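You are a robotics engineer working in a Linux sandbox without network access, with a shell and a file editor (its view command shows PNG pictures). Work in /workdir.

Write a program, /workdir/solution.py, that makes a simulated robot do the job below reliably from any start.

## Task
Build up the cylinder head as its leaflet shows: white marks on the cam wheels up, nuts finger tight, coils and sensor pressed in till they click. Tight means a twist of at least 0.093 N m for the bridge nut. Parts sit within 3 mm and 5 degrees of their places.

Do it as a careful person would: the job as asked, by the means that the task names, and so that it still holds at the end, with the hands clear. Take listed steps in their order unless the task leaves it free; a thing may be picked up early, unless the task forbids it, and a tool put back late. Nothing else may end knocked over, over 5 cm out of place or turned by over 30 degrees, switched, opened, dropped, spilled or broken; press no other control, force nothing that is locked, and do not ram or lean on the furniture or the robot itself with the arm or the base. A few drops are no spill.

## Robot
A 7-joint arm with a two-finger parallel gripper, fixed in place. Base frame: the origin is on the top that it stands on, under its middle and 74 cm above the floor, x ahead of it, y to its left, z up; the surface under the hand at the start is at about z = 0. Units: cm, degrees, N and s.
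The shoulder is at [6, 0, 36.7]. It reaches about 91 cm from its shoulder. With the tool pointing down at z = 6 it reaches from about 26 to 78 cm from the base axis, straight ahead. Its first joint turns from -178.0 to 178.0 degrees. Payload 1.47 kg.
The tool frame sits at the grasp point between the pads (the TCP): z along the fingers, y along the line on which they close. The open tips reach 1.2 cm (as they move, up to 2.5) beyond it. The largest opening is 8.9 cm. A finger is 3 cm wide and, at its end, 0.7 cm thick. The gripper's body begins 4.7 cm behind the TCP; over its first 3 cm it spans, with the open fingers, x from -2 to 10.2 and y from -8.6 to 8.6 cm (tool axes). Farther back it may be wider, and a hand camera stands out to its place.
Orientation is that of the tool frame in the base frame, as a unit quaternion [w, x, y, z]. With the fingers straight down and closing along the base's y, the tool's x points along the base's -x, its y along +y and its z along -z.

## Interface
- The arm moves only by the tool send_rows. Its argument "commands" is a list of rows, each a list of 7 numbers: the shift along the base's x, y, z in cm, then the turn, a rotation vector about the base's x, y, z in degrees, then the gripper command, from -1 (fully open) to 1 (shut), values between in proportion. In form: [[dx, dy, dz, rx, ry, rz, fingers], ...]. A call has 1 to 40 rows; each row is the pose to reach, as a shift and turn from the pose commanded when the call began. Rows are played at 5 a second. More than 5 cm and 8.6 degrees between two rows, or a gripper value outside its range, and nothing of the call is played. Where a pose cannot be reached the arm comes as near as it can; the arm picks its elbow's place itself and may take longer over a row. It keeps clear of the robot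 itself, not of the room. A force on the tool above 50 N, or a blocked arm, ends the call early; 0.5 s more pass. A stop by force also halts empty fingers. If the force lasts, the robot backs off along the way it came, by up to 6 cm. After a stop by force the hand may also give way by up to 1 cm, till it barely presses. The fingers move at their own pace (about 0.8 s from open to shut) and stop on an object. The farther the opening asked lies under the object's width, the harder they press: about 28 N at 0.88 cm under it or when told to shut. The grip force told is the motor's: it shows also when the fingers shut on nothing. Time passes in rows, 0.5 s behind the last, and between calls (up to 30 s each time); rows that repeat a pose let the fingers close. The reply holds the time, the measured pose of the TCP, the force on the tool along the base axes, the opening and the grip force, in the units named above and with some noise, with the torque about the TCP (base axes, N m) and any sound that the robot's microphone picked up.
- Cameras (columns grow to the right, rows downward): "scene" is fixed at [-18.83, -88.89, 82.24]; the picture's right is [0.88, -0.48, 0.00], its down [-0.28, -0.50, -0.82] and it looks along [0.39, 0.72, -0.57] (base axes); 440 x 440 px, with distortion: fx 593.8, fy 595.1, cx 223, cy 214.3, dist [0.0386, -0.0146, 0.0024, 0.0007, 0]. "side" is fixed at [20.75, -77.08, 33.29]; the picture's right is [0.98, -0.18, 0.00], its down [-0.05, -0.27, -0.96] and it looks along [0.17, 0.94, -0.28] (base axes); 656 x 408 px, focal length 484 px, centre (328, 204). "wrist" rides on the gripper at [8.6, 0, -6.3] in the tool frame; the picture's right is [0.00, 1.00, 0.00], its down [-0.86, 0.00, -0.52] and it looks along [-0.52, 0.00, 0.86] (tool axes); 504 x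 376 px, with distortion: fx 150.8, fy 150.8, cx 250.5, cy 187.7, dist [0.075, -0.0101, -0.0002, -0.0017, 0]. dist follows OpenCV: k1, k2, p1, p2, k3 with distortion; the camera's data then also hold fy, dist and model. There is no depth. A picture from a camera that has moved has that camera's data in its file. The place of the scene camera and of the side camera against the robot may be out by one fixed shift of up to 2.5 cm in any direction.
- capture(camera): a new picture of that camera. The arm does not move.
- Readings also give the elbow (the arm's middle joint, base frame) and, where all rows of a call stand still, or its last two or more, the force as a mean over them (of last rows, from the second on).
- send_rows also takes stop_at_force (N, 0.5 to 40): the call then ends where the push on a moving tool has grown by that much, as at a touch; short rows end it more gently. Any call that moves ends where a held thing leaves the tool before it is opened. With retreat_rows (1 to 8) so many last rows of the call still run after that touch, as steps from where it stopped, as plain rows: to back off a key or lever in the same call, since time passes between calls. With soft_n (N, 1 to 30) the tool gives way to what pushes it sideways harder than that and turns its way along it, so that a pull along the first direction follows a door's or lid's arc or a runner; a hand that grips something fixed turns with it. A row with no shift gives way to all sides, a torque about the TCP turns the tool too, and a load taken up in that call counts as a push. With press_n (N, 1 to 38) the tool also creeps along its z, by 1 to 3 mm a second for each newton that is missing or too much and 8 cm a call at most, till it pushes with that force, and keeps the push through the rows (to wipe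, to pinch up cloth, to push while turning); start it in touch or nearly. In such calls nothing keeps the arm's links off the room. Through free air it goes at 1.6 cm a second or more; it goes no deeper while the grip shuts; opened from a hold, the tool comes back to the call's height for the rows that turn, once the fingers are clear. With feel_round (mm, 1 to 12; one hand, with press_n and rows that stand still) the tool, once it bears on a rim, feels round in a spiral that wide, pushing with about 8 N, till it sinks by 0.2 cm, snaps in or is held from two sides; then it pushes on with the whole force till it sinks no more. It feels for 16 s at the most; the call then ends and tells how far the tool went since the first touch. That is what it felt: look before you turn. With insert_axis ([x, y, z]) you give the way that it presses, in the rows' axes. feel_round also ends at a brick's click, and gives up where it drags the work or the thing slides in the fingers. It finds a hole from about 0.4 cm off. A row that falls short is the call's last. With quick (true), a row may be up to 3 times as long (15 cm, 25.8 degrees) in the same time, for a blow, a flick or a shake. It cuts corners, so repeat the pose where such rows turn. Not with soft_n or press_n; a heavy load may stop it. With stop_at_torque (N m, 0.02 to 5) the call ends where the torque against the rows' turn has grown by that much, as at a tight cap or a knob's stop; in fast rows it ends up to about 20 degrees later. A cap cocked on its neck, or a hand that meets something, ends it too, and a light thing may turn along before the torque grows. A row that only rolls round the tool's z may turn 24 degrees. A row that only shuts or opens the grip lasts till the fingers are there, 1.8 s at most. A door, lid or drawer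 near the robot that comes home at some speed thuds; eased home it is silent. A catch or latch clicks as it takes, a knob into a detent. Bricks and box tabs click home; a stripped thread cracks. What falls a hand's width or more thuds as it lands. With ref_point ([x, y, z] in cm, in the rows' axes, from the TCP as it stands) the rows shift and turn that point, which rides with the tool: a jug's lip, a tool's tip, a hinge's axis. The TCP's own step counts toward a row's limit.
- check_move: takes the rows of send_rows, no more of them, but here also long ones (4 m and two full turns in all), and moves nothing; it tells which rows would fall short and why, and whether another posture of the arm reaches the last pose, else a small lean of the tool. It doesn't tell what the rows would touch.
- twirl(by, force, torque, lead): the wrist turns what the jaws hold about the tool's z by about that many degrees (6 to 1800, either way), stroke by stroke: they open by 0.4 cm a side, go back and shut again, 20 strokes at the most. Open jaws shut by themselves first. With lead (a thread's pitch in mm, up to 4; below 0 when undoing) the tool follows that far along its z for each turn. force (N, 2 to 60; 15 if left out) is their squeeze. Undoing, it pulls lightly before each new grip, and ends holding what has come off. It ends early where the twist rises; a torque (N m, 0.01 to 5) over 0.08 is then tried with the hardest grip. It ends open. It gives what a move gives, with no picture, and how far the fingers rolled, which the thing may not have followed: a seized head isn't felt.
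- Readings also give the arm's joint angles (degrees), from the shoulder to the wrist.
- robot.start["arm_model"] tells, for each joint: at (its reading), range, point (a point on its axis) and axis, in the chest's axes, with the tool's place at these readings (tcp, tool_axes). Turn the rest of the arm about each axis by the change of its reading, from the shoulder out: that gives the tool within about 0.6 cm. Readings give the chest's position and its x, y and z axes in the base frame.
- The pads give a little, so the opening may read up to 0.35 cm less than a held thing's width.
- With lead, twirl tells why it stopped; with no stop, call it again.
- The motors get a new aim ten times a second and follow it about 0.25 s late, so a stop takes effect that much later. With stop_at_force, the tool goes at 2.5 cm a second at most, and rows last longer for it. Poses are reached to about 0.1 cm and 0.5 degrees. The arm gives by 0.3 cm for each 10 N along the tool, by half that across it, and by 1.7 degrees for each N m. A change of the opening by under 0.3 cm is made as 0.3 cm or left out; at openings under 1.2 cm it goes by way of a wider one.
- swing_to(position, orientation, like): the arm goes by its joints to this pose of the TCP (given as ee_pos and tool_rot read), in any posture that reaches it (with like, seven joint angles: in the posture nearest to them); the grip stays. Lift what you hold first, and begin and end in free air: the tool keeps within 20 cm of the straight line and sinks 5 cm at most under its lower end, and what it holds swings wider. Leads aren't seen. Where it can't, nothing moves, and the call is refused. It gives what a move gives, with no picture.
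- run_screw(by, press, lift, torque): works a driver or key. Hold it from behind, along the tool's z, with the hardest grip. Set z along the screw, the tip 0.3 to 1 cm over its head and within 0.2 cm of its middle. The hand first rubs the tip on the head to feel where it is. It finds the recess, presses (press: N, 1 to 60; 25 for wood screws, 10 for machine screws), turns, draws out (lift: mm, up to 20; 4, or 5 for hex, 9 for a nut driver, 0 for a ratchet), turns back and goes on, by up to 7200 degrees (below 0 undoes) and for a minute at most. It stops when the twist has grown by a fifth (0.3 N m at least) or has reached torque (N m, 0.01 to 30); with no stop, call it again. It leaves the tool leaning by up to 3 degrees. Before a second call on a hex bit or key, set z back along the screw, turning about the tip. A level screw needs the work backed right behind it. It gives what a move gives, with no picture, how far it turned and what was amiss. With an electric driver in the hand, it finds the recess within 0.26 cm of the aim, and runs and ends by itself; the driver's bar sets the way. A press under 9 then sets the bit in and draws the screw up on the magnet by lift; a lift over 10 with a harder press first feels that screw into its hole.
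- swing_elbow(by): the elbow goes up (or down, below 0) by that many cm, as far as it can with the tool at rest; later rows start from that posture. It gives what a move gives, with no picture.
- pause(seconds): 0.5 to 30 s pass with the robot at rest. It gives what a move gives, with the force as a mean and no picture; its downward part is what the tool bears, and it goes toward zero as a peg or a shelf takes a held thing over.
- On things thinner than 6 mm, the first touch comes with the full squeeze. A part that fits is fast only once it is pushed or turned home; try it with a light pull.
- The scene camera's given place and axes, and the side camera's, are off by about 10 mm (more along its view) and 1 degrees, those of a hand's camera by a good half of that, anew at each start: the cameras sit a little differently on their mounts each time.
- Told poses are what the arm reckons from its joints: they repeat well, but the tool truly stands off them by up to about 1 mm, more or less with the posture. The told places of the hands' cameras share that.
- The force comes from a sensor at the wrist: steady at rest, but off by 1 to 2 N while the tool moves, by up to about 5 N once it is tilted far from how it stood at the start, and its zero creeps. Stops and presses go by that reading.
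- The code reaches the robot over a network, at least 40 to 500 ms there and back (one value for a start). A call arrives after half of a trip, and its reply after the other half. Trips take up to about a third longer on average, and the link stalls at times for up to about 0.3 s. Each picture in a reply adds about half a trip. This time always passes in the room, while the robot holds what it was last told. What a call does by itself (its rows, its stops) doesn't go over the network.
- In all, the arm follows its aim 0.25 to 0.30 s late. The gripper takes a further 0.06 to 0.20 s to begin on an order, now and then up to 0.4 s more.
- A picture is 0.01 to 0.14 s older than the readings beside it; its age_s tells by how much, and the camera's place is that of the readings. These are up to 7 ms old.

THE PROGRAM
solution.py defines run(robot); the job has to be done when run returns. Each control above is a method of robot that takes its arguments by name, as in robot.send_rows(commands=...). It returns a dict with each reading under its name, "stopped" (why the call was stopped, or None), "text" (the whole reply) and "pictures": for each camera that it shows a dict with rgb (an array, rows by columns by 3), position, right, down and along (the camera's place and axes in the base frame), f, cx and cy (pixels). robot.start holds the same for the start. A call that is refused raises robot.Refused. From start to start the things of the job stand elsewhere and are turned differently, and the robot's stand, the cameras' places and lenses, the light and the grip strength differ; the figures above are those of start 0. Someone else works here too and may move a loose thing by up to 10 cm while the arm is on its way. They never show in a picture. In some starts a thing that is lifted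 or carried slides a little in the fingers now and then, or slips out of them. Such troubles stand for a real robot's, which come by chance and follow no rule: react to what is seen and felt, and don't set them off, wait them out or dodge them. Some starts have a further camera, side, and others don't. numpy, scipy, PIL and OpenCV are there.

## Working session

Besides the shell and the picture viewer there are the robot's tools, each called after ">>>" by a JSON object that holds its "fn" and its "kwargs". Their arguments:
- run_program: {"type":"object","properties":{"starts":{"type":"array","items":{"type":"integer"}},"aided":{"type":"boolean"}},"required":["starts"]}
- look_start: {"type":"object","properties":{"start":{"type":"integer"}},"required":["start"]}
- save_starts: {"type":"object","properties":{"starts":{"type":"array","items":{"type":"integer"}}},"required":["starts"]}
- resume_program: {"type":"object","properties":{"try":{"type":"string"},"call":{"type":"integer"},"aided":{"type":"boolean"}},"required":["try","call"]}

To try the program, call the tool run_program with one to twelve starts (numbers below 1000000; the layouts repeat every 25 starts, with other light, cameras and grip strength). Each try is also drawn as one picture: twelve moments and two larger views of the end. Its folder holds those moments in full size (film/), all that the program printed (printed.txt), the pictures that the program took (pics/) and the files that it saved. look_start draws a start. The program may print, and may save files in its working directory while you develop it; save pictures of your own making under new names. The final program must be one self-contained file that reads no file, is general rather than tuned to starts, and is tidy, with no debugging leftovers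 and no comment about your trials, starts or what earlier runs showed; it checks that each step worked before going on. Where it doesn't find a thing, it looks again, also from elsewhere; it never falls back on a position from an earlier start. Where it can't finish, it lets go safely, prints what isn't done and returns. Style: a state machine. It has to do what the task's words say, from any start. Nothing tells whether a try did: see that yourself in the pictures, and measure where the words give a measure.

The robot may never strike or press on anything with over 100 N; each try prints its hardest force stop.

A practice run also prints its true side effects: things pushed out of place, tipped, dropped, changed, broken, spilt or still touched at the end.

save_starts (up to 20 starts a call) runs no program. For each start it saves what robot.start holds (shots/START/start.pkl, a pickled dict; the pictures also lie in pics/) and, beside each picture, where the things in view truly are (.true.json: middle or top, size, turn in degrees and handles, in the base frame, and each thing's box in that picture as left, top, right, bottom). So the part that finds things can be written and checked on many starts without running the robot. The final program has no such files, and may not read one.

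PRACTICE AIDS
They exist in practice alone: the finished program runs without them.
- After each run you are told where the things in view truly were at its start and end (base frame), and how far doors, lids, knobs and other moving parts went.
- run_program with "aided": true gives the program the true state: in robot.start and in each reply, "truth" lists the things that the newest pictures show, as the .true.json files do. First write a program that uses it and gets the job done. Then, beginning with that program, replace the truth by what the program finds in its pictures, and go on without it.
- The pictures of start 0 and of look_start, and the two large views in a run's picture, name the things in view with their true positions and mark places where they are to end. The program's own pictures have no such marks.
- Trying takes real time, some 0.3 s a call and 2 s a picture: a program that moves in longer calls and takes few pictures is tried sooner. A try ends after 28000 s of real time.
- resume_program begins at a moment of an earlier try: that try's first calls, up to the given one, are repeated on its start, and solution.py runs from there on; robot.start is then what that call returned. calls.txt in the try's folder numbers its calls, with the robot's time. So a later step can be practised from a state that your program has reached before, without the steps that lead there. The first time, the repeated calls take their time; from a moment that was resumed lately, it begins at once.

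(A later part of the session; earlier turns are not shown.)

```bash
cd /workdir; sed -n 1,12p runs/048_start305/log.txt | cut -c1-250; sed -n 1098,1112p runs/048_start305/calls.txt | cut -c1-400; sed -n 770,790p runs/048_start305/calls.txt | cut -c1-400; cat src/70_arm.py
```

```text
SURVEY #0 t0 cpu0 m86
head 0.74 [28.0 30.0] -89.98 [-0.13 0.19 -0.65] [-0.02 -0.09 -0.03]
  scene 26 tap:0.86 coi:0.80 cam:0.70 inl:0.72 exh:0.72 coi:0.77 sen:0.71 bri:0.78 tap:0.85 nut:0.75
CHOOSE #91 t148 cpu31 m212
  plan 0 tappet [40.9 18.49 1.30]  1.24 w 2.80 lean 0 0
PICK #91 t148 cpu31 m212
  confirm 0.94 0.98 [40.8 18.48 1.30] [-0.02 -0.01 0.00] 
  confirm 0.94 1.00 [40.8 18.47 1.30] [-0.03 -0.02 0.00] 
  shut 2.81 2.80 [-0.06 0.00 -0.02] [0.00 -0.10 0.40]
  hand ref 111 0.84 2.81 
CARRY #114 t208 cpu32 m212
  hand now 116 0.69 2.81 
1098 1703.3 s send_rows
1099 1704.8 s send_rows
1100 1706.0 s pause
1101 1706.2 s capture
1102 1707.3 s send_rows
1103 1708.8 s send_rows
1104 1710.4 s send_rows
1105 1711.7 s pause
1106 1712.0 s capture
1107 1714.5 s swing_to
1108 1716.2 s pause
1109 1716.4 s check_move
1110 1717.4 s send_rows
1111 1719.3 s send_rows
1112 1722.1 s swing_to
770 1195.0 s capture
771 1197.2 s swing_to
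772 1199.6 s swing_to
773 1201.5 s swing_to
774 1203.4 s swing_to
775 1205.5 s swing_to
776 1205.7 s check_move
777 1206.9 s pause
778 1207.1 s capture
779 1209.5 s send_rows
780 1211.2 s pause
781 1212.6 s send_rows
782 1213.8 s pause
783 1214.0 s capture
784 1216.0 s swing_to
785 1217.7 s pause
786 1218.0 s check_move
787 1218.9 s send_rows
788 1221.1 s send_rows
789 1223.7 s swing_to
790 1225.5 s swing_to


# ---------------------------------------------------------------------------------------------------------
# Driving the arm
# ---------------------------------------------------------------------------------------------------------

class Setback(Exception):
    """A step did not work out; the job goes on from what is seen and felt then."""


class Refusal(Setback):
    """The robot would not make a move."""


class Arm:
    """Moves the tool to poses in the base frame and keeps the newest readings."""

    def __init__(self, robot):
        self.robot, self.trail, self.clicked = robot, [], False
        self.read(robot.start)
        self.opening = FULL_GAP if self.gap > FULL_GAP - 0.3 else self.gap
        self.camera = Camera(inverse(self.pose) @ camera_pose(robot.start["pictures"]["wrist"]))

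    def read(self, reply):
        w, x, y, z = reply["tool_rot"]
        self.pose = shift(*reply["ee_pos"])
        self.pose[:3, :3] = Rotation.from_quat([x, y, z, w]).as_matrix()
        self.joints, self.force = np.array(reply["joint angles"], float), np.array(reply["ft_force"], float)
        self.torque, self.gap, self.stopped = np.array(reply["torque"], float), reply["finger_gap"], reply.get("stopped")
        self.clicked |= bool(re.search(r"heard.*(snap|click)", reply.get("text", "")))

    def call(self, control, **arguments):
        """Runs one of the robot's controls; tells whether it ran to its end."""
        try:
            self.read(getattr(self.robot, control)(**arguments))
        except self.robot.Refused as refusal:
            raise Refusal(f"{control} was refused: {refusal}") from None
        return not self.stopped

    def rows(self, stops, step):
        """Rows that lead from the first of the stops through the others."""
        poses, first = [], stops[0]
        for start, end in zip(stops, stops[1:]):
            count = max(length(end[:3, 3] - start[:3, 3]) / step, length(turn_between(start, end)) / 8.2, 1)
            poses += list(blend(start, end, spread(0, 1, 1 / count)[1:]))
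        fingers = float(np.clip(1 - self.opening / 4.46, -1, 1))
        return [[*map(float, pose[:3, 3] - first[:3, 3]), *map(float, turn_between(first, pose)), fingers] for pose in poses]

    def line(self, *stops, step=2.5, **options):
        """Goes straight from stop to stop, by `step` a row; tells whether nothing stopped it."""
        for stop in stops:
            while len(rows := self.rows([self.pose, stop], step)) > 40:
                if not self.call("send_rows", commands=rows[:36], **options):
                    return False
            if not self.call("send_rows", commands=rows, **options):
                return False
        return True

    def sweep(self, poses, **options):
        """Goes from the first of the poses through the others in one move; tells whether nothing stopped it."""
        return self.call("send_rows", commands=self.rows(poses, 2.5), **options)

    def go(self, *stops, step=2.5):
        if not self.line(*stops, step=step):
            raise Setback(f"the arm was stopped: {self.stopped}")

    def feel(self, *stops, force=5.0, step=0.2):
        """Goes slowly through the stops till it touches something; tells whether it did."""
        return not self.line(*stops, step=step, stop_at_force=force)

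    def get_to(self, target):
        """Feels its way to a pose; tells whether it got there, or at least nearly, before it touched something."""
        if self.feel(target, force=4, step=0.25):
            log("  short", self.pose[:3, 3] - target[:3, 3], self.force, self.torque)
            if length(self.pose[:3, 3] - target[:3, 3]) > 0.35:
                return False
            self.go(moved(self.pose, 0.12 * Z))
        return True

    def press(self, force):
        """Pushes down harder and harder, till a part clicks home, the force is reached or the tool slides; then eases off.

        The arm yields sideways under the load, which would cock the part, so the tool is steered back each time.
        """
        start = self.pose
        for _ in range(22):
            off = (self.pose - start)[:3, 3]
            if self.clicked or self.force[2] > force or off[2] < -1.5:
                break
            if not self.sweep(moved(self.pose, np.outer(np.linspace(0, 1, 8), -off * [1, 1, 0] - 0.16 * Z))):
                break
            log_last = off, self.force
        log("  push", (self.pose - start)[:3, 3], self.force, self.clicked, locals().get("log_last"))
        for _ in range(4):
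            if self.force[2] > 4:
                self.sweep(moved(self.pose, np.outer(np.linspace(0, 1, 8), 0.03 * self.force[2] * Z)))

    def descend(self, *stops):
        """Goes through the stops with care, and keeps the way back."""
        for stop in stops:
            self.trail.append(self.pose)
            if self.feel(stop, force=8, step=0.5):
                raise Setback(f"the hand was stopped on its way down: {self.stopped}")

    def retreat(self):
        """Goes back up the way that was kept."""
        while self.trail:
            stop = self.trail.pop()
            self.go(stop, step=0.8 if length(stop[:3, 3] - self.pose[:3, 3]) < 5 else 2.0)

    def reaches(self, stops):
        rows = self.rows([self.pose, *stops], 4.5)
        return not self.robot.check_move(commands=rows[::-1][::len(rows) // 40 + 1][::-1]).get("would fall short")

    def stand(self, rows=1, **options):
        return self.sweep([self.pose] * (rows + 1), **options)

    def set_fingers(self, opening):
        if opening != self.opening:
            self.opening = opening
            self.stand(2)

    def rest(self, seconds=0.5):
        self.call("pause", seconds=seconds)

    def align(self, target, tolerance=0.03):
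        """Goes with care to a pose in free air and takes out what the arm is off by."""
        for _ in range(3):
            if self.feel(target, force=8, step=0.3):
                raise Setback(f"the hand was stopped on its way: {self.stopped}")
            self.rest()
            if length(self.pose[:3, 3] - target[:3, 3]) < tolerance and length(turn_between(self.pose, target)) < 0.2:
                break

    def look(self):
        self.rest()
        return View(self.robot.capture(camera="wrist")["pictures"]["wrist"], self.camera, self.gap)

    def hop(self, joints):
        tool = tool_pose(joints)
        x, y, z, w = map(float, Rotation.from_matrix(tool[:3, :3]).as_quat())
        if not self.call("swing_to", position=tool[:3, 3].tolist(), orientation=[w, x, y, z], like=joints.tolist()):
            raise Setback(f"the arm was stopped: {self.stopped}")

    def swing(self, goal, obstacles, load=NO_LOAD):
        """Goes to a posture by hops short enough that the robot keeps to the planned path; tells whether it found one."""
        barred = []
        for longest in (65, 45, 30, 30):
            path = swing_path(self.joints, goal, self.gap, load, obstacles, barred)
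            if path is None:
                break
            try:
                for end in path:
                    start = self.joints
                    for share in spread(0, 1, longest / max(joint_distance(start, end), longest))[1:]:
                        self.hop(start + share * (end - start))
                return True
            except Refusal:
                barred += [np.array([self.joints, end])] * (longest < 65)
        return False
```

View /workdir/runs/048_start305/film.png

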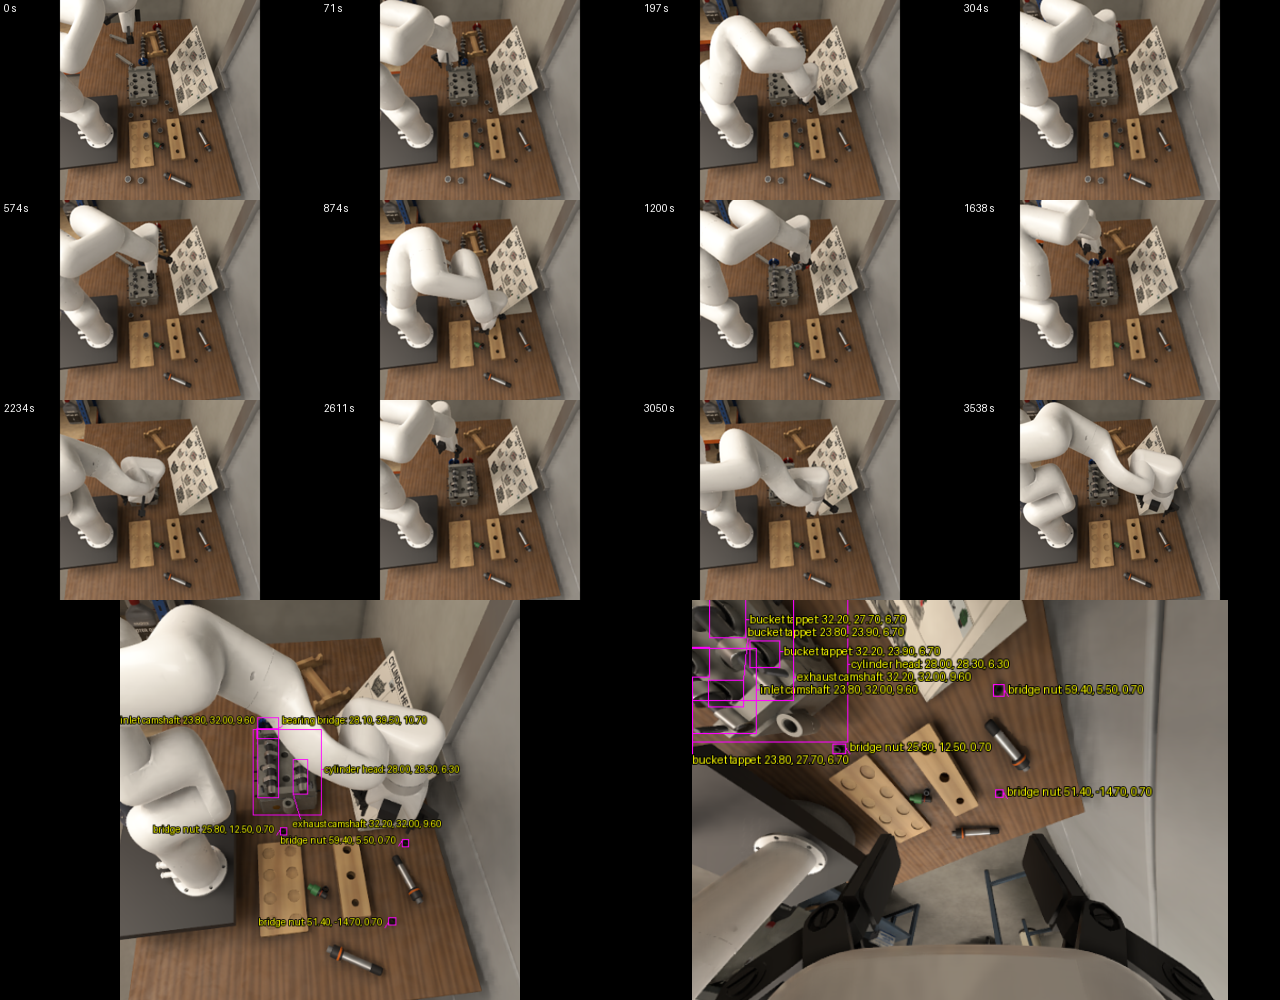

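```bash
cd /workdir; cat src/20_robot.py src/60_paths.py
```

```text
# ---------------------------------------------------------------------------------------------------------
# The robot's shape and kinematics
# ---------------------------------------------------------------------------------------------------------

SHOULDER = np.array([6.0, 0.0, 36.7])
UPPER_ARM = np.array([5.25, 0.0, 29.3])
FOREARM = np.array([-7.75, 0.0, 34.25])
WRIST_TO_TCP = np.array([-7.6, 0.0, 24.68])
JOINT_AXES = (Z, Y, Z, Y, Z, Y, Z)
JOINT_LIMITS = np.array([[-175, 175], [-116, 118], [-175, 175], [-3, 181], [-175, 175], [-95, 178], [-175, 175]])
FULL_GAP = 8.9
POINTING_DOWN = turn(X, 180.0)
CAMERA_MOUNT = shift(8.6, 0, -6.3) @ turn(Y, -31.1) @ turn(Z, 90.0)


def layer(height):
    """The bench and the space over it up to that height."""
    return box((-150, 150), (-150, 150), (-5, height))


BENCH = layer(0.0)
STAND = [box((-13.6, 13.6), (-13.1, 22.1), (7, 10)), cylinder(11.2, (0, 7)), cylinder(3.2, (10, 150), -10, 17),
         cylinder(7.0, (10, 27), 6), cylinder(6.4, (27, 42), 6)]

# Balls (x, y, z, radius) on the links, by the number of the joint that carries them.
LINK_BALLS = {
    1: [(0, 0, 0, 5.6), (0, 5, 0, 5.6), (0, 9, 0, 5.4)],
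    2: [(0, 9.5, 5, 4.8), (0, 9, 11.5, 4.8), (0, 4.5, 12, 4.8), (0, 0, 12, 4.8), (0, 0, 18, 4.8), (1.5, 0, 24, 5)],
    4: [(0, 0, 0, 5.2), (0, -4, 0, 5), (0, -8, 0, 4.8), (-4, -8, 1, 4.4), (-7.75, -7, 3, 4.4), (-7.75, -3, 6, 4.4),
        (-7.75, 0, 10, 4.4), (-7.75, 0, 16, 4.4)],
    5: [(0, 0, -13, 4.2), (0, -4, -10, 4.2), (0, -7.5, -6, 4), (0, -8, 0, 4), (0, -4, 0, 4)],
    6: [(0, 0, 0, 4.2), (-4, 0, 0, 4), (-7.6, 0, -0.5, 4), (-7.6, 0, 3, 4), (-7.6, 0, 6.5, 4)],
}


def tip_reach(gap):
    """How far the finger tips stand beyond the TCP at this opening."""
    return float(np.interp(gap, [0, 0.9, 1.8, 3.1, 4.5, 5.6, 6.7, 7.8, 8.9],
                           [2.45, 2.5, 2.53, 2.48, 2.38, 2.2, 1.96, 1.65, 1.23]))


@lru_cache(maxsize=None)
def finger_solids(gap):
    tip, face = tip_reach(gap), gap / 2
    elbow_y, elbow_z = np.interp(gap, [0, 2.2, 8.9], [4.5, 5.3, 7.8]), np.interp(gap, [0, 2.2, 8.9], [-4.9, -5.3, -7.5])
    link = np.array([0, elbow_y - face - 1.2, elbow_z - tip + 4.8])
    one = [box((-1.55, 1.55), (face, face + 0.7), (tip - 4.3, tip)),
           box((-1.0, 1.0), (face + 0.3, face + 1.3), (tip - 4.3, tip - 1.3)),
           box((-1.3, 1.3), (face, face + 1.9), (tip - 5.6, tip - 4.0)),
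           box((-1.1, 1.1), (-0.6, length(link) + 0.9), (-0.8, 0.8)).at(
               shift(0, face + 1.2, tip - 4.8) @ turn(X, np.degrees(np.arctan2(link[2], link[1]))))]
    return one + [solid.at(turn(Z, 180.0)) for solid in one]


PALM = [box((-2.6, 2.6), (-5.3, 5.3), (-10, -4.7)), box((-3.7, 3.7), (-5.3, 5.3), (-16.3, -9.5)),
        box((-5.8, -3.0), (-1.4, 1.4), (-12.7, -8.1))]
CAMERA_BODY = [box((-1.8, 1.8), (-1.6, 1.6), (-2.9, 0.3)).at(CAMERA_MOUNT),
               box((0, 6.5), (-0.6, 0.6), (-0.6, 0.6)).at(shift(3.3, 0, -12.9) @ turn(Y, -37.0))]


@lru_cache(maxsize=None)
def finger_balls(gap):
    """Balls on the two finger tips and balls on the rest of the hand, in the tool frame."""
    fingers = balls_of(finger_solids(gap))
    tips = fingers[:, 2] > tip_reach(gap) - 3.0
    corners = lattice(BOTH * 1.55, np.outer(BOTH, gap / 2 + np.array([0, 0.7])).ravel(), tip_reach(gap))
    return np.r_[fingers[tips], np.c_[corners, np.zeros(8)]], np.concatenate([fingers[~tips], balls_of(PALM + CAMERA_BODY)])


def link_frames(joints):
    """The frames behind each of the seven joints; the last one is the tool's."""
    offsets = (SHOULDER, 0 * X, 0 * X, UPPER_ARM, FOREARM, 0 * X, WRIST_TO_TCP)
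    frames, frame = [], np.eye(4)
    for k in range(7):
        frame = frame @ shift(*offsets[k]) @ turn(JOINT_AXES[k], joints[..., k] + (180.0 if k == 6 else 0.0))
        frames.append(frame)
    return frames


def tool_pose(joints):
    return link_frames(np.asarray(joints, float))[-1]


def postures(tools, rolls):
    """All joint solutions for the tool poses (n) at the given angles of the last joint (m), as (n, 4 m, 7).

    Solutions that do not exist are NaN.
    """
    hand = tools[:, None, :3, :3] @ turn(Z, 180.0 - rolls)[:, :3, :3]
    reach = tools[:, None, :3, 3] - hand @ WRIST_TO_TCP - SHOULDER
    upper, fore = length(UPPER_ARM), length(FOREARM)
    stretched = np.arctan2(UPPER_ARM[0], UPPER_ARM[2]) - np.arctan2(FOREARM[0], FOREARM[2])
    seen = np.einsum("nmij,nmi->nmj", hand, reach)
    found = []
    with np.errstate(invalid="ignore"):
        q4 = stretched + np.arccos((length(reach) ** 2 - upper ** 2 - fore ** 2) / (2 * upper * fore))
        along = UPPER_ARM[0] * np.sin(q4) + UPPER_ARM[2] * np.cos(q4) + FOREARM[2]
        opening = np.arccos(along / np.hypot(seen[..., 0], seen[..., 2]))
        for side in (1, -1):
            q6 = side * opening - np.arctan2(seen[..., 0], seen[..., 2])
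            q5 = np.pi - np.arctan2(seen[..., 1], np.cos(q6) * seen[..., 0] + np.sin(q6) * seen[..., 2])
            c4, s4, c5, s5, c6, s6 = (f(q) for q in (q4, q5, q6) for f in (np.cos, np.sin))
            up = np.stack([c6 * c5 * -s4 - s6 * c4, s5 * s4, s6 * c5 * -s4 + c6 * c4], -1)
            across = np.stack([c6 * s5, c5, s6 * s5], -1)
            up, across = (np.einsum("nmij,nmj->nmi", hand, vector) for vector in (up, across))
            q1, q2 = np.arctan2(up[..., 1], up[..., 0]), np.arccos(np.clip(up[..., 2], -1, 1))
            q3 = np.arctan2(across[..., 2], -np.cross(across, up)[..., 2])
            for a, b, c in ((q1, q2, q3), (q1 + np.pi, -q2, q3 + np.pi)):
                found.append(np.stack([a, b, c, q4, q5, q6, np.radians(rolls) + 0 * q4], -1))
    joints = np.degrees(np.concatenate(found, 1))
    joints[..., [0, 2, 4, 5]] = wrap(joints[..., [0, 2, 4, 5]])
    return joints


def limit_margin(joints):
    return np.minimum(joints - JOINT_LIMITS[:, 0], JOINT_LIMITS[:, 1] - joints).min(-1)


def posture_cost(joints):
    """Low for postures with the elbow up and room left in each joint; infinite for impossible ones."""
    margin = limit_margin(joints)
    swivel = np.abs(np.sin(np.radians(joints[..., 1])) * np.sin(np.radians(joints[..., 2])))
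    cost = (np.abs(joints[..., 2]) / 150 + 1.5 * swivel + np.abs(joints[..., 4]) / 150
            + np.maximum(12 - margin, 0) / 8 + np.maximum(np.abs(joints[..., 6]) - 130, 0) / 60
            + np.maximum(55 - joints[..., 3], 0) / 15)
    return np.where((margin > 2) & (joints[..., 3] > 33), cost, np.inf)


def arm_balls(joints):
    """Centres (..., n, 3) and radii (n) of the balls on the links, and the joint that carries each."""
    frames = link_frames(joints)
    centres = [apply(frames[k - 1], np.array(balls)[:, :3]) for k, balls in LINK_BALLS.items()]
    radii, carriers = np.array([(ball[3], k) for k, balls in LINK_BALLS.items() for ball in balls]).T
    return np.concatenate(centres, -2), radii, carriers


# ---------------------------------------------------------------------------------------------------------
# Room for the arm, and paths through it
# ---------------------------------------------------------------------------------------------------------

TIP_MARGIN, HAND_MARGIN, LINK_MARGIN, SWING_MARGIN = 0.12, 0.5, 1.0, 1.5
ROLLS = np.arange(-170.0, 171.0, 4.0)
JOINT_WEIGHTS = np.array([1.0, 1.0, 0.7, 0.8, 0.5, 0.5, 0.25])
STAND_ZONE = [solid.grown(0.5) for solid in STAND]
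HAND_BULK = np.array([(0, y, z, 3.6) for y in BOTH * 2.5 for z in (-7, -13)] + [(9.2, 0, -7.4, 2.4), (0, 0, 0, 2.8)])
NO_LOAD = np.zeros((0, 4))


def ball_room(poses, balls, solids):
    return clearance(apply(poses, balls[:, :3]), balls[:, 3], solids) if len(balls) else np.full(poses.shape[:-2], 6.0)


def hand_room(tools, gap, obstacles):
    """The gap that the hand has to spare at each pose."""
    tips, rest = finger_balls(round(gap, 1))
    solids = obstacles + STAND_ZONE
    return np.minimum(ball_room(tools, tips, solids) - TIP_MARGIN, ball_room(tools, rest, solids) - HAND_MARGIN)


def arm_room(joints, obstacles, load=NO_LOAD):
    """The gap that the arm's links have to spare in each posture, from the room and from the robot itself."""
    centres, radii, carriers = arm_balls(joints)
    carried = np.r_[HAND_BULK, load[::6]]
    hand = apply(tool_pose(joints), carried[:, :3])
    upper, outer, inner, wrist = carriers <= 2, carriers >= 4, carriers <= 4, carriers >= 5
    gaps = [clearance(centres[:, outer], radii[outer], obstacles + STAND), clearance(centres[:, upper], radii[upper], STAND[2:3])]
    for some, some_radii, others in ((hand, carried[:, 3], inner), (centres[:, wrist], radii[wrist], upper)):
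        distances = length(some[:, :, None] - centres[:, None, others]) - some_radii[:, None] - radii[others]
        gaps.append(distances.min((1, 2)) - 1.0)
    return np.minimum.reduce(gaps) - LINK_MARGIN


def joint_distance(a, b):
    return length((a - b) * JOINT_WEIGHTS)


def best_postures(tools, obstacles, load=NO_LOAD, tries=6):
    """For each tool pose the best posture that has room, and its cost, which is infinite if there is none."""
    joints = postures(tools, ROLLS)
    costs = posture_cost(joints)
    rows, picks = np.arange(len(tools))[:, None], np.argsort(costs, 1)[:, :2 * tries:2]
    joints, costs = np.nan_to_num(joints[rows, picks]), costs[rows, picks]
    room = arm_room(joints.reshape(-1, 7), obstacles, load).reshape(costs.shape)
    costs = np.where(room > 0, costs + 0.25 * np.maximum(2 - room, 0), np.inf)
    best = rows[:, 0], np.argmin(costs, 1)
    return joints[best], costs[best]


def along(stops, step):
    """Tool poses on the straight lines through the stops."""
    legs = [blend(a, b, spread(0, 1, step / max(length(b[:3, 3] - a[:3, 3]), step))[1:]) for a, b in zip(stops, stops[1:])]
    return np.concatenate([stops[0][None], *legs])


def follow(joints, tools):
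    """The postures in which the arm would follow the tool poses, or None if it cannot."""
    track = []
    for choices in postures(tools, np.clip(joints[6] + 70 * np.linspace(-1, 1, 81) * np.abs(np.linspace(-1, 1, 81)), -172, 172)):
        change, stoop = choices - joints, np.radians(joints[1])
        change[:, 0] += change[:, 2] * np.cos(stoop)
        change[:, 2] *= 0.2 + abs(np.sin(stoop))
        steps = joint_distance(change, 0.0)
        costs = np.where(steps < 30, posture_cost(choices) + steps / 15, np.inf)
        if np.isinf(costs.min()):
            return None
        joints = choices[np.argmin(costs)]
        track.append(joints)
    return np.array(track)


def turning_room(tool, joints, point, gap, obstacles):
    """By how many degrees, back and on, the arm can turn the tool round the upright line through a point."""
    ends = []
    for side in BOTH:
        angle, track = 0.0, joints[None]
        while abs(angle) < 90 and side * (joints[6] + angle) < 158:
            pose = circled(tool, point, [angle + 10 * side])
            track = follow(track[-1], pose)
            if track is None or hand_room(pose, gap, obstacles) < 0 or arm_room(track, obstacles) < 0:
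                break
            angle += 10 * side
        ends.append(angle)
    return ends


def posture_room(joints, gap, load, obstacles):
    """The gap that the hand, its load and the arm have to spare in each posture."""
    tools = tool_pose(joints)
    return np.minimum.reduce([hand_room(tools, gap, obstacles), ball_room(tools, load, obstacles + STAND) - HAND_MARGIN,
                              arm_room(joints, obstacles, load) + 1.0])


def swing_is_free(start, end, gap, load, obstacles):
    """Whether there is room while the joints go evenly from one posture to the other."""
    joints = start + spread(0, 1, 2.5 / max(joint_distance(start, end), 2.5))[:, None] * (end - start)
    room = posture_room(joints, gap, load, obstacles)
    away = np.minimum(joint_distance(joints, start), joint_distance(joints, end))
    return np.all(room > np.minimum(SWING_MARGIN, min(room[0], room[-1]) - 0.3 + away / 6))


@lru_cache(maxsize=None)
def high_postures():
    """Postures high over the bench, which lead from any side of it to any other."""
    azimuth, radius, height = product(np.arange(-135.0, 136, 22.5), [32.0, 45.0], [20.0, 30.0, 42.0])
    tools = moved(turn(Z, azimuth) @ shift(radius, 0, height) @ POINTING_DOWN, SHOULDER * X)
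    joints, costs = best_postures(tools, [])
    return joints[np.isfinite(costs)]


def waypoints(start, goal, gap, load, obstacles):
    """Postures with room to pass through, high ones and ones scattered round the direct way.

    The nearest come first and, with a load, the lowest.
    """
    random, high = np.random.default_rng(0), high_postures().copy()
    share = joint_distance(high, start) / (joint_distance(high, start) + joint_distance(high, goal))
    high[:, 6] = start[6] + share * (goal[6] - start[6])
    scattered = (start + random.uniform(-0.3, 1.3, (500, 1)).clip(0, 1) * (goal - start)
                 + random.uniform(5, 28, (500, 1)) * random.normal(size=(500, 7)) / JOINT_WEIGHTS.clip(0.5))
    nodes = np.r_[high, scattered[(limit_margin(scattered) > 4) & (scattered[:, 3] > 33)]]
    room = posture_room(nodes, gap, load, obstacles)
    detour = joint_distance(nodes, start) + joint_distance(nodes, goal) + 60 * (np.arange(len(nodes)) >= len(high)) - 5 * room
    detour += 4 * tool_pose(nodes)[:, 2, 3] * bool(len(load))
    return nodes[np.argsort(np.where(room > SWING_MARGIN, detour, np.inf))[:min(np.sum(room > SWING_MARGIN), 220)]]


def swing_path(start, goal, gap, load, obstacles, barred=()):
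    """A chain of postures to the goal with room between each two, or None. `barred` are swings that are ruled out.

    Chains are grown from both ends till two of them meet, and the corners of the result are cut.
    """
    def free(a, b):
        return (all(joint_distance(np.array([a, b]), swing).max() > 3 for swing in barred)
                and swing_is_free(a, b, gap, load, obstacles))

    def grow(chains, node, outward):
        for chain in sorted(chains, key=lambda chain: joint_distance(chain[-1], node))[:2] + chains[:len(chains) > 2]:
            if free(*[chain[-1], node][::outward]):
                chains.append(chain + [node])
                return chains[-1]
        return None

    if free(start, goal):
        return [goal]
    from_start, from_goal = [[start]], [[goal]]
    for node in waypoints(start, goal, gap, load, obstacles):
        there, back = grow(from_start, node, 1), grow(from_goal, node, -1)
        if there and back:
            chain, path = there[1:] + back[-2::-1], [start]
            while chain:
                farthest = next((k for k in range(len(chain) - 1, 0, -1) if free(path[-1], chain[k])), 0)
                path, chain = path + [chain[farthest]], chain[farthest + 1:]
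            return path[1:]
    return None
```

```bash
cd /workdir; cat src/64_plans.py; sed -n 286,342p src/80_job.py
```

```text
# ---------------------------------------------------------------------------------------------------------
# Deciding how a part gets to its seat
# ---------------------------------------------------------------------------------------------------------

EASY_COST, STAGING_COST = 3.0, 1.5
LEANS, PUSHING_LEANS = (20.0, 35.0, 50.0), (20.0, 35.0, 50.0, 65.0, 75.0)


@dataclass
class Stage:
    """A way to put a part down: it is let go at `pose`, `height` above the bench, and settles in `rest`.

    One that is put down `on_edge` is tipped onto its face by drawing the barely opened fingers back over it.
    """
    rest: Rest
    pose: np.ndarray
    height: float
    on_edge: bool = False

    def place(self, kind, frame=np.eye(4), obstacles=()):
        return Place(kind, frame @ self.pose, list(obstacles), plays=(SNUG, SNUG) if self.on_edge else (WIDE, NARROW))


@dataclass
class Transfer:
    """Picks a part up at one place and takes it to another: its seat or, to be gripped anew, a spot on the bench."""
    thing: Thing
    grip: Grip
    start: Place
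    end: Place
    cost: float
    stage: Stage = None


@dataclass
class Push:
    """Sets the shut finger tips behind a point of a part, or on its top, and moves them on by `stroke`."""
    thing: Thing
    contact: np.ndarray
    visit: Visit
    stroke: np.ndarray
    by_top: bool


def source_place(scene, thing, *ignored, tight=False):
    """Where a part is picked up. If that is `tight`, the finger tips may brush what is next to it."""
    lift = max(thing.rest.enclosed - thing.pose[2, 3], 0.0) + (2.2 if thing.kind in CAMS else 0.8)
    return Place(thing.kind, thing.pose, [solid.grown(-0.35 * tight) for solid in scene.obstacles(thing, *ignored)], lift)


def seat_place(scene, seat, thing):
    return Place(seat.kind, moved(scene.head.pose @ seat.pose, seat.release * Z), scene.obstacles(thing),
                 seat.entry - seat.release + 1.0, seat.kind is NUT)


@lru_cache(maxsize=None)
def stages_of(kind):
    """The ways to put a part down, the ones that leave it most nearly upright first.

    Where the fingers would touch the bench first, it is put on an edge, or let go just above the bench.
    """
    stages = []
    for rest in sorted([kind.rests[0], *kind.upsets], key=lambda rest: -round(rest.pose[2, 2], 2)):
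        stages.append(Stage(rest, rest.pose, 0.0))
        for roll in {BRIDGE: (40.0, -40.0), NUT: (35.0,)}.get(kind, ()):
            pose = turn(X, roll) @ rest.pose
            foot = kind.solids[0].at(pose)
            stages.append(Stage(rest, moved(pose, (foot.extent[2] - foot.pose[2, 3]) * Z), 0.0, True))
        stages += [Stage(rest, moved(rest.pose, height * Z), height) for height in (0.5, 1.0)]
    return stages


def makeshift_stages(kind, grip):
    """Ways to put down a part that is held so that no other will do: upright, or just as it hangs from the hand."""
    for height, pose in itertools.product((0.0, 1.0, 2.5), (np.eye(4), POINTING_DOWN @ inverse(grip.tool))):
        lowest = np.min(apply(pose, kind.balls[:, :3])[:, 2] - kind.balls[:, 3])
        yield Stage(kind.rests[0], moved(pose, (height - lowest) * Z), height)


def free_spots(scene, thing, count):
    """Spots of the bench in easy reach with room for the thing and the hand, the best first."""
    spots, near = scene.area.spots(2.5), (thing.middle + scene.head.middle) / 2 * [1, 1, 0]
    radius = length(spots - SHOULDER * X)
    spots, radius = spots[(radius > 27) & (radius < 64)], radius[(radius > 27) & (radius < 64)]
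    solids = scene.obstacles(thing) + STAND
    low = np.minimum(clearance(spots[:, None] + Z, 0.0, solids, 20), scene.area.depth(spots) - 3)
    high = clearance(spots[:, None] + 10 * Z, 0.0, solids, 20)
    scores = 0.5 * np.minimum(low - thing.kind.size, 6) + 0.2 * high - length(spots - near) / 25 - np.abs(radius - 44) / 10
    return spots[low > 3.5][apart(spots[low > 3.5], scores[low > 3.5], 9.0, count)]


def staging_frames(scene, thing, stage, spot):
    """Frames on the bench, turned every way, that put the stage at the spot with room round the part."""
    kind = thing.kind
    yaws = np.arange(0.0, 360, 360 if kind.is_round and abs(stage.pose[2, 2]) > 0.99 else 45)
    frames = moved(turn(Z, heading(spot - SHOULDER) + yaws) @ shift(*-apply(stage.pose, kind.middle)[:2]), spot)
    room = ball_room(frames @ stage.pose, kind.balls, scene.obstacles(thing) + STAND)
    return frames[(room > 1.0) & (scene.area.depth(apply(frames @ stage.pose, kind.balls[:, :3])).min(-1) > 3)]


def usable(place, grips):
    """The grips with which the hand keeps above the bench at the place."""
    return [grip for grip in grips if len(place.choices(grip))]


def onward_cost(scene, thing, pose, seat, limit):
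    """What it costs to take a part on from a pose: to its seat, or else to a stage that leaves it more upright."""
    kind, obstacles = thing.kind, scene.obstacles(thing)
    start = Place(kind, pose, obstacles)
    grips = usable(start, grips_of(kind))
    cost = best_grip(start, seat, [grip for grip in grips if grip.fits], limit)[1]
    for stage in stages_of(kind):
        if np.isinf(cost) and stage.rest.pose[2, 2] > pose[2, 2] + 0.1:
            suited = usable(stage.place(kind), grips)
            for frame in staging_frames(scene, thing, stage, apply(pose, kind.middle) * [1, 1, 0])[::2] if suited else ():
                cost = min(cost, best_grip(start, stage.place(kind, frame, obstacles), suited, min(cost, limit))[1])
            cost += STAGING_COST
    return cost


def staged_transfer(scene, thing, start, grips, seat):
    """The best transfer, with one of the grips, to a place from which the part can be taken on to its seat (if any).

    Without a `start`, the part is in the hand already.
    """
    kind, obstacles, spots = thing.kind, scene.obstacles(thing), free_spots(scene, thing, 4)
    grips = usable(start, grips) if start else grips
    for stage in [*stages_of(kind), *(() if start else makeshift_stages(kind, grips[0]))]:
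        suited = usable(stage.place(kind), grips)
        for spot in spots if suited else ():
            best, limit = None, np.inf
            for frame in staging_frames(scene, thing, stage, spot):
                place = stage.place(kind, frame, obstacles)
                grip, cost = best_grip(start or place, place, suited, limit)
                if grip and seat:
                    cost = max(cost, onward_cost(scene, thing, frame @ stage.rest.pose, seat, limit))
                if cost < limit:
                    best, limit = Transfer(thing, grip, start, place, cost + STAGING_COST + 2 * stage.height, stage), cost
                if cost < EASY_COST:
                    break
            if best:
                return best
    return None


def tool_turns(leans=LEANS):
    """The tool pointing down, turned every way, upright and leaning."""
    lean, toward, roll = product(leans, np.arange(0.0, 360.0, 30.0), [0.0, 90.0, 180.0, 270.0])
    return np.r_[SPINS, turn(Z, toward) @ turn(Y, lean) @ turn(Z, roll)] @ POINTING_DOWN


def touches(scene, thing, points, stroke, turns):
    """Visits that bring the shut tips to one of the points by a thing, with room for a stroke from there.

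    The first points are the better ones.
    """
    place = Place(thing.kind, thing.pose, scene.obstacles(thing))
    corners = apply(turns, lattice(BOTH * PAD_HALF_WIDTH, BOTH * 0.7, tip_reach(0.0)))
    lowest = corners[..., 2:] < corners[..., 2:].min(1, keepdims=True) + 0.01
    tools = moved(turns, points[:, None] - (corners * lowest).sum(1) / lowest.sum(1)).reshape(-1, 4, 4)
    costs, room = np.repeat(0.1 * np.arange(len(points)), len(turns)), np.full(len(tools), 1.0)
    for share in spread(0, 1, 1.5 / length(stroke)):
        free = room > 0
        room[free] = np.minimum(room[free], hand_room(moved(tools[free], share * stroke), 0.0, place.obstacles) - 0.15)
    room[room > 0] *= hand_room(tools[room > 0], 0.0, place.own + [BENCH]) > 0.1
    for visit in place.visits(tools, 0.0, room, 12, costs):
        track = follow(visit.joints, along([visit.tool, moved(visit.tool, stroke)], 2.0))
        if track is not None and arm_room(track, place.obstacles + [BENCH]).min() > 0:
            yield visit


def holds_in_seat(scene, thing, opening):
    """Visits that put the open fingers round a fitted part; at a cam wheel, best with the camera on its outer side."""
    place, section = Place(thing.kind, thing.pose, scene.obstacles(thing)), SEATED_SECTIONS[thing.kind]
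    tools = thing.pose @ np.array([grip.tool for grip in section.grips()])
    room = np.minimum(*(hand_room(tools, gap, place.obstacles) for gap in (opening, section.width)))
    return place.visits(tools, opening, room, 10, (thing.kind in CAMS) * 1.0 * (tools[:, :3, 0] @ thing.pose[:3, 0] > 0))


def pushed(thing, contacts, offsets):
    """The poses that a thing goes through, sliding and turning, while a point of it is pushed along the bench."""
    track, steps = [np.tile(thing.pose, (len(contacts), 1, 1))], offsets / 8
    for done in range(8):
        points = contacts + done * steps
        levers = np.cross(Z, points - apply(track[-1], thing.kind.middle))
        angles = np.sum(levers * steps, -1) / (length(levers) ** 2 + (0.55 * thing.kind.size) ** 2)
        track.append(moved(circled(track[-1], points, -np.degrees(angles)), steps))
    return np.array(track)


def ease_of_gripping(thing, poses, obstacles):
    """For poses that a thing could be slid to: how much room its grips would have, and how well the arm reaches there."""
    place, grips = Place(thing.kind, thing.pose, []), grips_of(thing.kind)
    tools = inverse(thing.pose) @ np.concatenate([place.choices(grip) @ grip.tool for grip in grips])
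    tools = np.random.default_rng(0).permutation(tools)[:40]
    room = hand_room(poses[:, None] @ tools, grips[0].width + NARROW, obstacles).clip(-4, 2)
    radius = length((apply(poses, thing.kind.middle) - SHOULDER)[:, :2])
    return room.max(1) + room.mean(1) - np.maximum(26 - radius, 0) / 5 - np.maximum(radius - 66, 0) / 2


def pushes(scene, thing):
    """Ways to push the thing to where it is easier to grip, the best first.

    The finger tips go behind it. Where they have no room for that, they draw it a short way by its top.
    """
    obstacles, centres, radii = scene.obstacles(thing), apply(thing.pose, thing.kind.balls[:, :3]), thing.kind.balls[:, 3]
    ball, angle, mode = product(apart(centres, length(centres - thing.middle), 2.5, 8), np.arange(0.0, 360, 22.5), range(3))
    ways, by_top = turn(Z, angle)[:, :3, 0], mode == 2
    normals, offsets = np.where(by_top[:, None], Z, -ways), np.where(mode[:, None], 3.0, 6.0) * ways
    contacts = centres[ball] + radii[ball, None] * normals
    track = pushed(thing, contacts, offsets)
    swept = ball_room(track, thing.kind.balls, obstacles + STAND)
    allowed = np.flatnonzero((clearance((contacts + normals)[:, None], 0.0, thing.solids) > 0.7)
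                             & (swept.min(0) > np.minimum(swept[0], 0.3) - 0.3)
                             & (scene.area.depth(apply(track[-1], thing.kind.middle)) > thing.kind.size + 2))
    ease = ease_of_gripping(thing, np.r_[[thing.pose], track[-1, allowed]], obstacles)
    gains = (ease[1:] - ease[0]) * np.where(by_top[allowed], 0.4, 1.0)
    rise, back = product([-0.65, 0.0, 0.5], [0.6, 1.2, 2.0])
    for k in allowed[np.argsort(-gains)[:np.sum(gains > 0.15)]]:
        points, stroke = contacts[k] + np.outer(rise * radii[ball[k]], Z) - np.outer(back, ways[k]), offsets[k] + ways[k]
        if by_top[k]:
            points, stroke = contacts[k] + np.array([0.3 * Z - 0.25 * ways[k]]), offsets[k] - 0.6 * Z
        for visit in itertools.islice(touches(scene, thing, points, stroke, tool_turns(PUSHING_LEANS)), 1):
            yield Push(thing, contacts[k], visit, stroke, by_top[k])


def push_for(scene, thing):
    """The best push that has not been tried yet, else one that was tried only once, or None.

    Tries made before a close look at the thing do not count.
    """
    tried_once = []
    for push in () if thing.rest.enclosed else pushes(scene, thing):
        tries = sum(length(push.contact - old.contact) < 1.0 and angle_between(push.stroke, old.stroke) < 30
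                    for old in scene.pushes if old.thing.examined or not thing.examined)
        if not tries:
            return push
        tried_once += [push] * int(tries == 1)
    return next(iter(tried_once), None)


def freeing_step(scene, parts):
    """The gentlest step that gets one of the parts, or a neighbour that is in the way, out into the open; or None."""
    neighbours = [other for thing in parts for other in scene.loose
                  if other not in parts and other.kind in SECTIONS and ball_room(thing.pose, thing.kind.balls, other.solids) < 5
                  and not any(map(source_place(scene, thing).way, grips_of(thing.kind)))
                  and any(map(source_place(scene, thing, other).way, grips_of(thing.kind)))]
    transfers = (staged_transfer(scene, thing, source_place(scene, thing, tight=tight), grips_of(thing.kind), None)
                 for tight in (False, True) for thing in parts + neighbours
                 if not tight or sum(length(spot - thing.middle) < 1.5 for spot in scene.picks) < 3)
    return next(filter(None, itertools.chain(transfers, (push_for(scene, thing) for thing in parts + neighbours))), None)


def clearing_step(scene):
    """A step toward getting a part out of a place where the fitted camshafts would keep the hand from it, or None."""
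    cams = [solid for seat in SEATS if seat.kind in CAMS for solid in placed(seat.kind.solids, scene.head.pose @ seat.pose)]
    for thing in scene.loose:
        if thing.kind in SECTIONS and length(thing.middle - scene.head.middle) < 30:
            start = source_place(scene, thing)
            if not any(map(Place(thing.kind, thing.pose, start.obstacles + cams, start.lift).way, grips_of(thing.kind))):
                if step := freeing_step(scene, [thing]):
                    return step
    return None


def plan_for(scene, seat, regripping):
    """The next step toward filling the seat: a Transfer, a Push, or None.

    Once `regripping` has begun, any way straight to the seat is taken, however awkward.
    """
    grips, end = grips_of(seat.kind), seat_place(scene, seat, None)
    fitting = [grip for grip in grips if grip.fits]
    parts = sorted(scene.parts(seat.kind), key=lambda thing: abs(length(thing.middle - SHOULDER * X) - 42))
    starts, best = {thing: source_place(scene, thing) for thing in parts}, None
    for thing, start in starts.items():
        grip, cost = best_grip(start, end, fitting, best.cost if best else np.inf)
        best = Transfer(thing, grip, start, end, cost) if grip else best
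        if cost < EASY_COST:
            return best
    for thing, start in starts.items():
        if not best or best.cost > EASY_COST + STAGING_COST and not regripping:
            detour = staged_transfer(scene, thing, start, grips, end)
            best = detour if detour and (not best or detour.cost < best.cost) else best
        if best:
            return best
    return freeing_step(scene, parts)
                arm.feel(moved(tool, push.stroke), force=9, step=0.25)
            elif arm.feel(moved(tool, -1.4 * Z), force=3, step=0.1):
                arm.trail.append(moved(tool, push.stroke * [1, 1, 0]))
                arm.stand(4, press_n=4, insert_axis=[0, 0, -1])
                arm.line(moved(arm.pose, push.stroke * [1, 1, 0]), step=0.3, press_n=4, insert_axis=[0, 0, -1])
        log("  pushed", arm.pose[:3, 3] - tool[:3, 3], arm.force, arm.stopped)
        self.look_for(push.thing, "was pushed out, to be gripped")

    def pick(self):
        arm, plan, thing = self.arm, self.plan, self.plan.thing
        self.scene.picks.append(thing.middle)
        while True:
            way = plan.start.way(plan.grip)
            if way is None:
                plan.grip.cost += 1.0
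                raise Setback(f"the {thing.kind.name} is out of reach")
            arm.set_fingers(way.opening)
            if self.arrive(way.empty, way.tool):
                break
            plan.start.reject(plan.grip)
        tool = self.approach(thing, way.empty, way.tool)
        tool = moved(tool, max(0.1 - hand_room(tool, way.opening, [BENCH]), 0) * Z)
        arm.align(moved(tool, 2.0 * unit(way.empty.stops[0][:3, 3] - way.tool[:3, 3])))
        if not arm.get_to(tool):
            plan.grip.cost += 0.5
            self.look_for(thing, "has something in the fingers' way")
        arm.set_fingers(0.0)
        log("  shut", arm.gap, plan.grip.width, arm.pose[:3, 3] - tool[:3, 3], arm.force)
        if abs(arm.gap + 0.05 - plan.grip.width) > 0.4:
            arm.set_fingers(way.opening)
            plan.grip.cost += 0.5
            self.look_for(thing, "was not gripped as planned")
        self.scene.loose.remove(thing)
        self.scene.mistaken.clear()
        view, held = arm.look(), Thing(thing.kind, thing.pose @ inverse(plan.start.pose) @ way.part)
        self.grip = replace(plan.grip, tool=inverse(pose_as_gripped(held, view, STAND + self.scene.solids())) @ view.tool)
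        log_hand(self, view, "ref")
        self.misfits, arm.clicked, carried_by = 0, False, arm.pose[:3, 3] - way.tool[:3, 3]
        arm.trail = [moved(stop, carried_by * [1, 1, 0]) for stop in way.loaded.stops[::-1]]
        arm.retreat()
        return State.CARRY

    def holds(self):
        return self.arm.gap > 0.7

    def look_at_grip(self):
        """Brings the held part's pose in the fingers up to date, and returns the view that shows it."""
        view, kind = self.arm.look(), self.plan.thing.kind
        if not self.holds():
            raise Setback(f"the {kind.name} slipped out")
        log_hand(self, view, "now")
        held = seen_in_fingers(Thing(kind, view.tool @ inverse(self.grip.tool)), view)
        self.grip = replace(self.grip, tool=inverse(held.pose) @ view.tool)
        if abs(self.arm.gap - self.grip.width) > 0.8 or held.score < 0.2:
            self.misfits = max(self.misfits, MISFITS_TO_DISTRUST)
        return view
```

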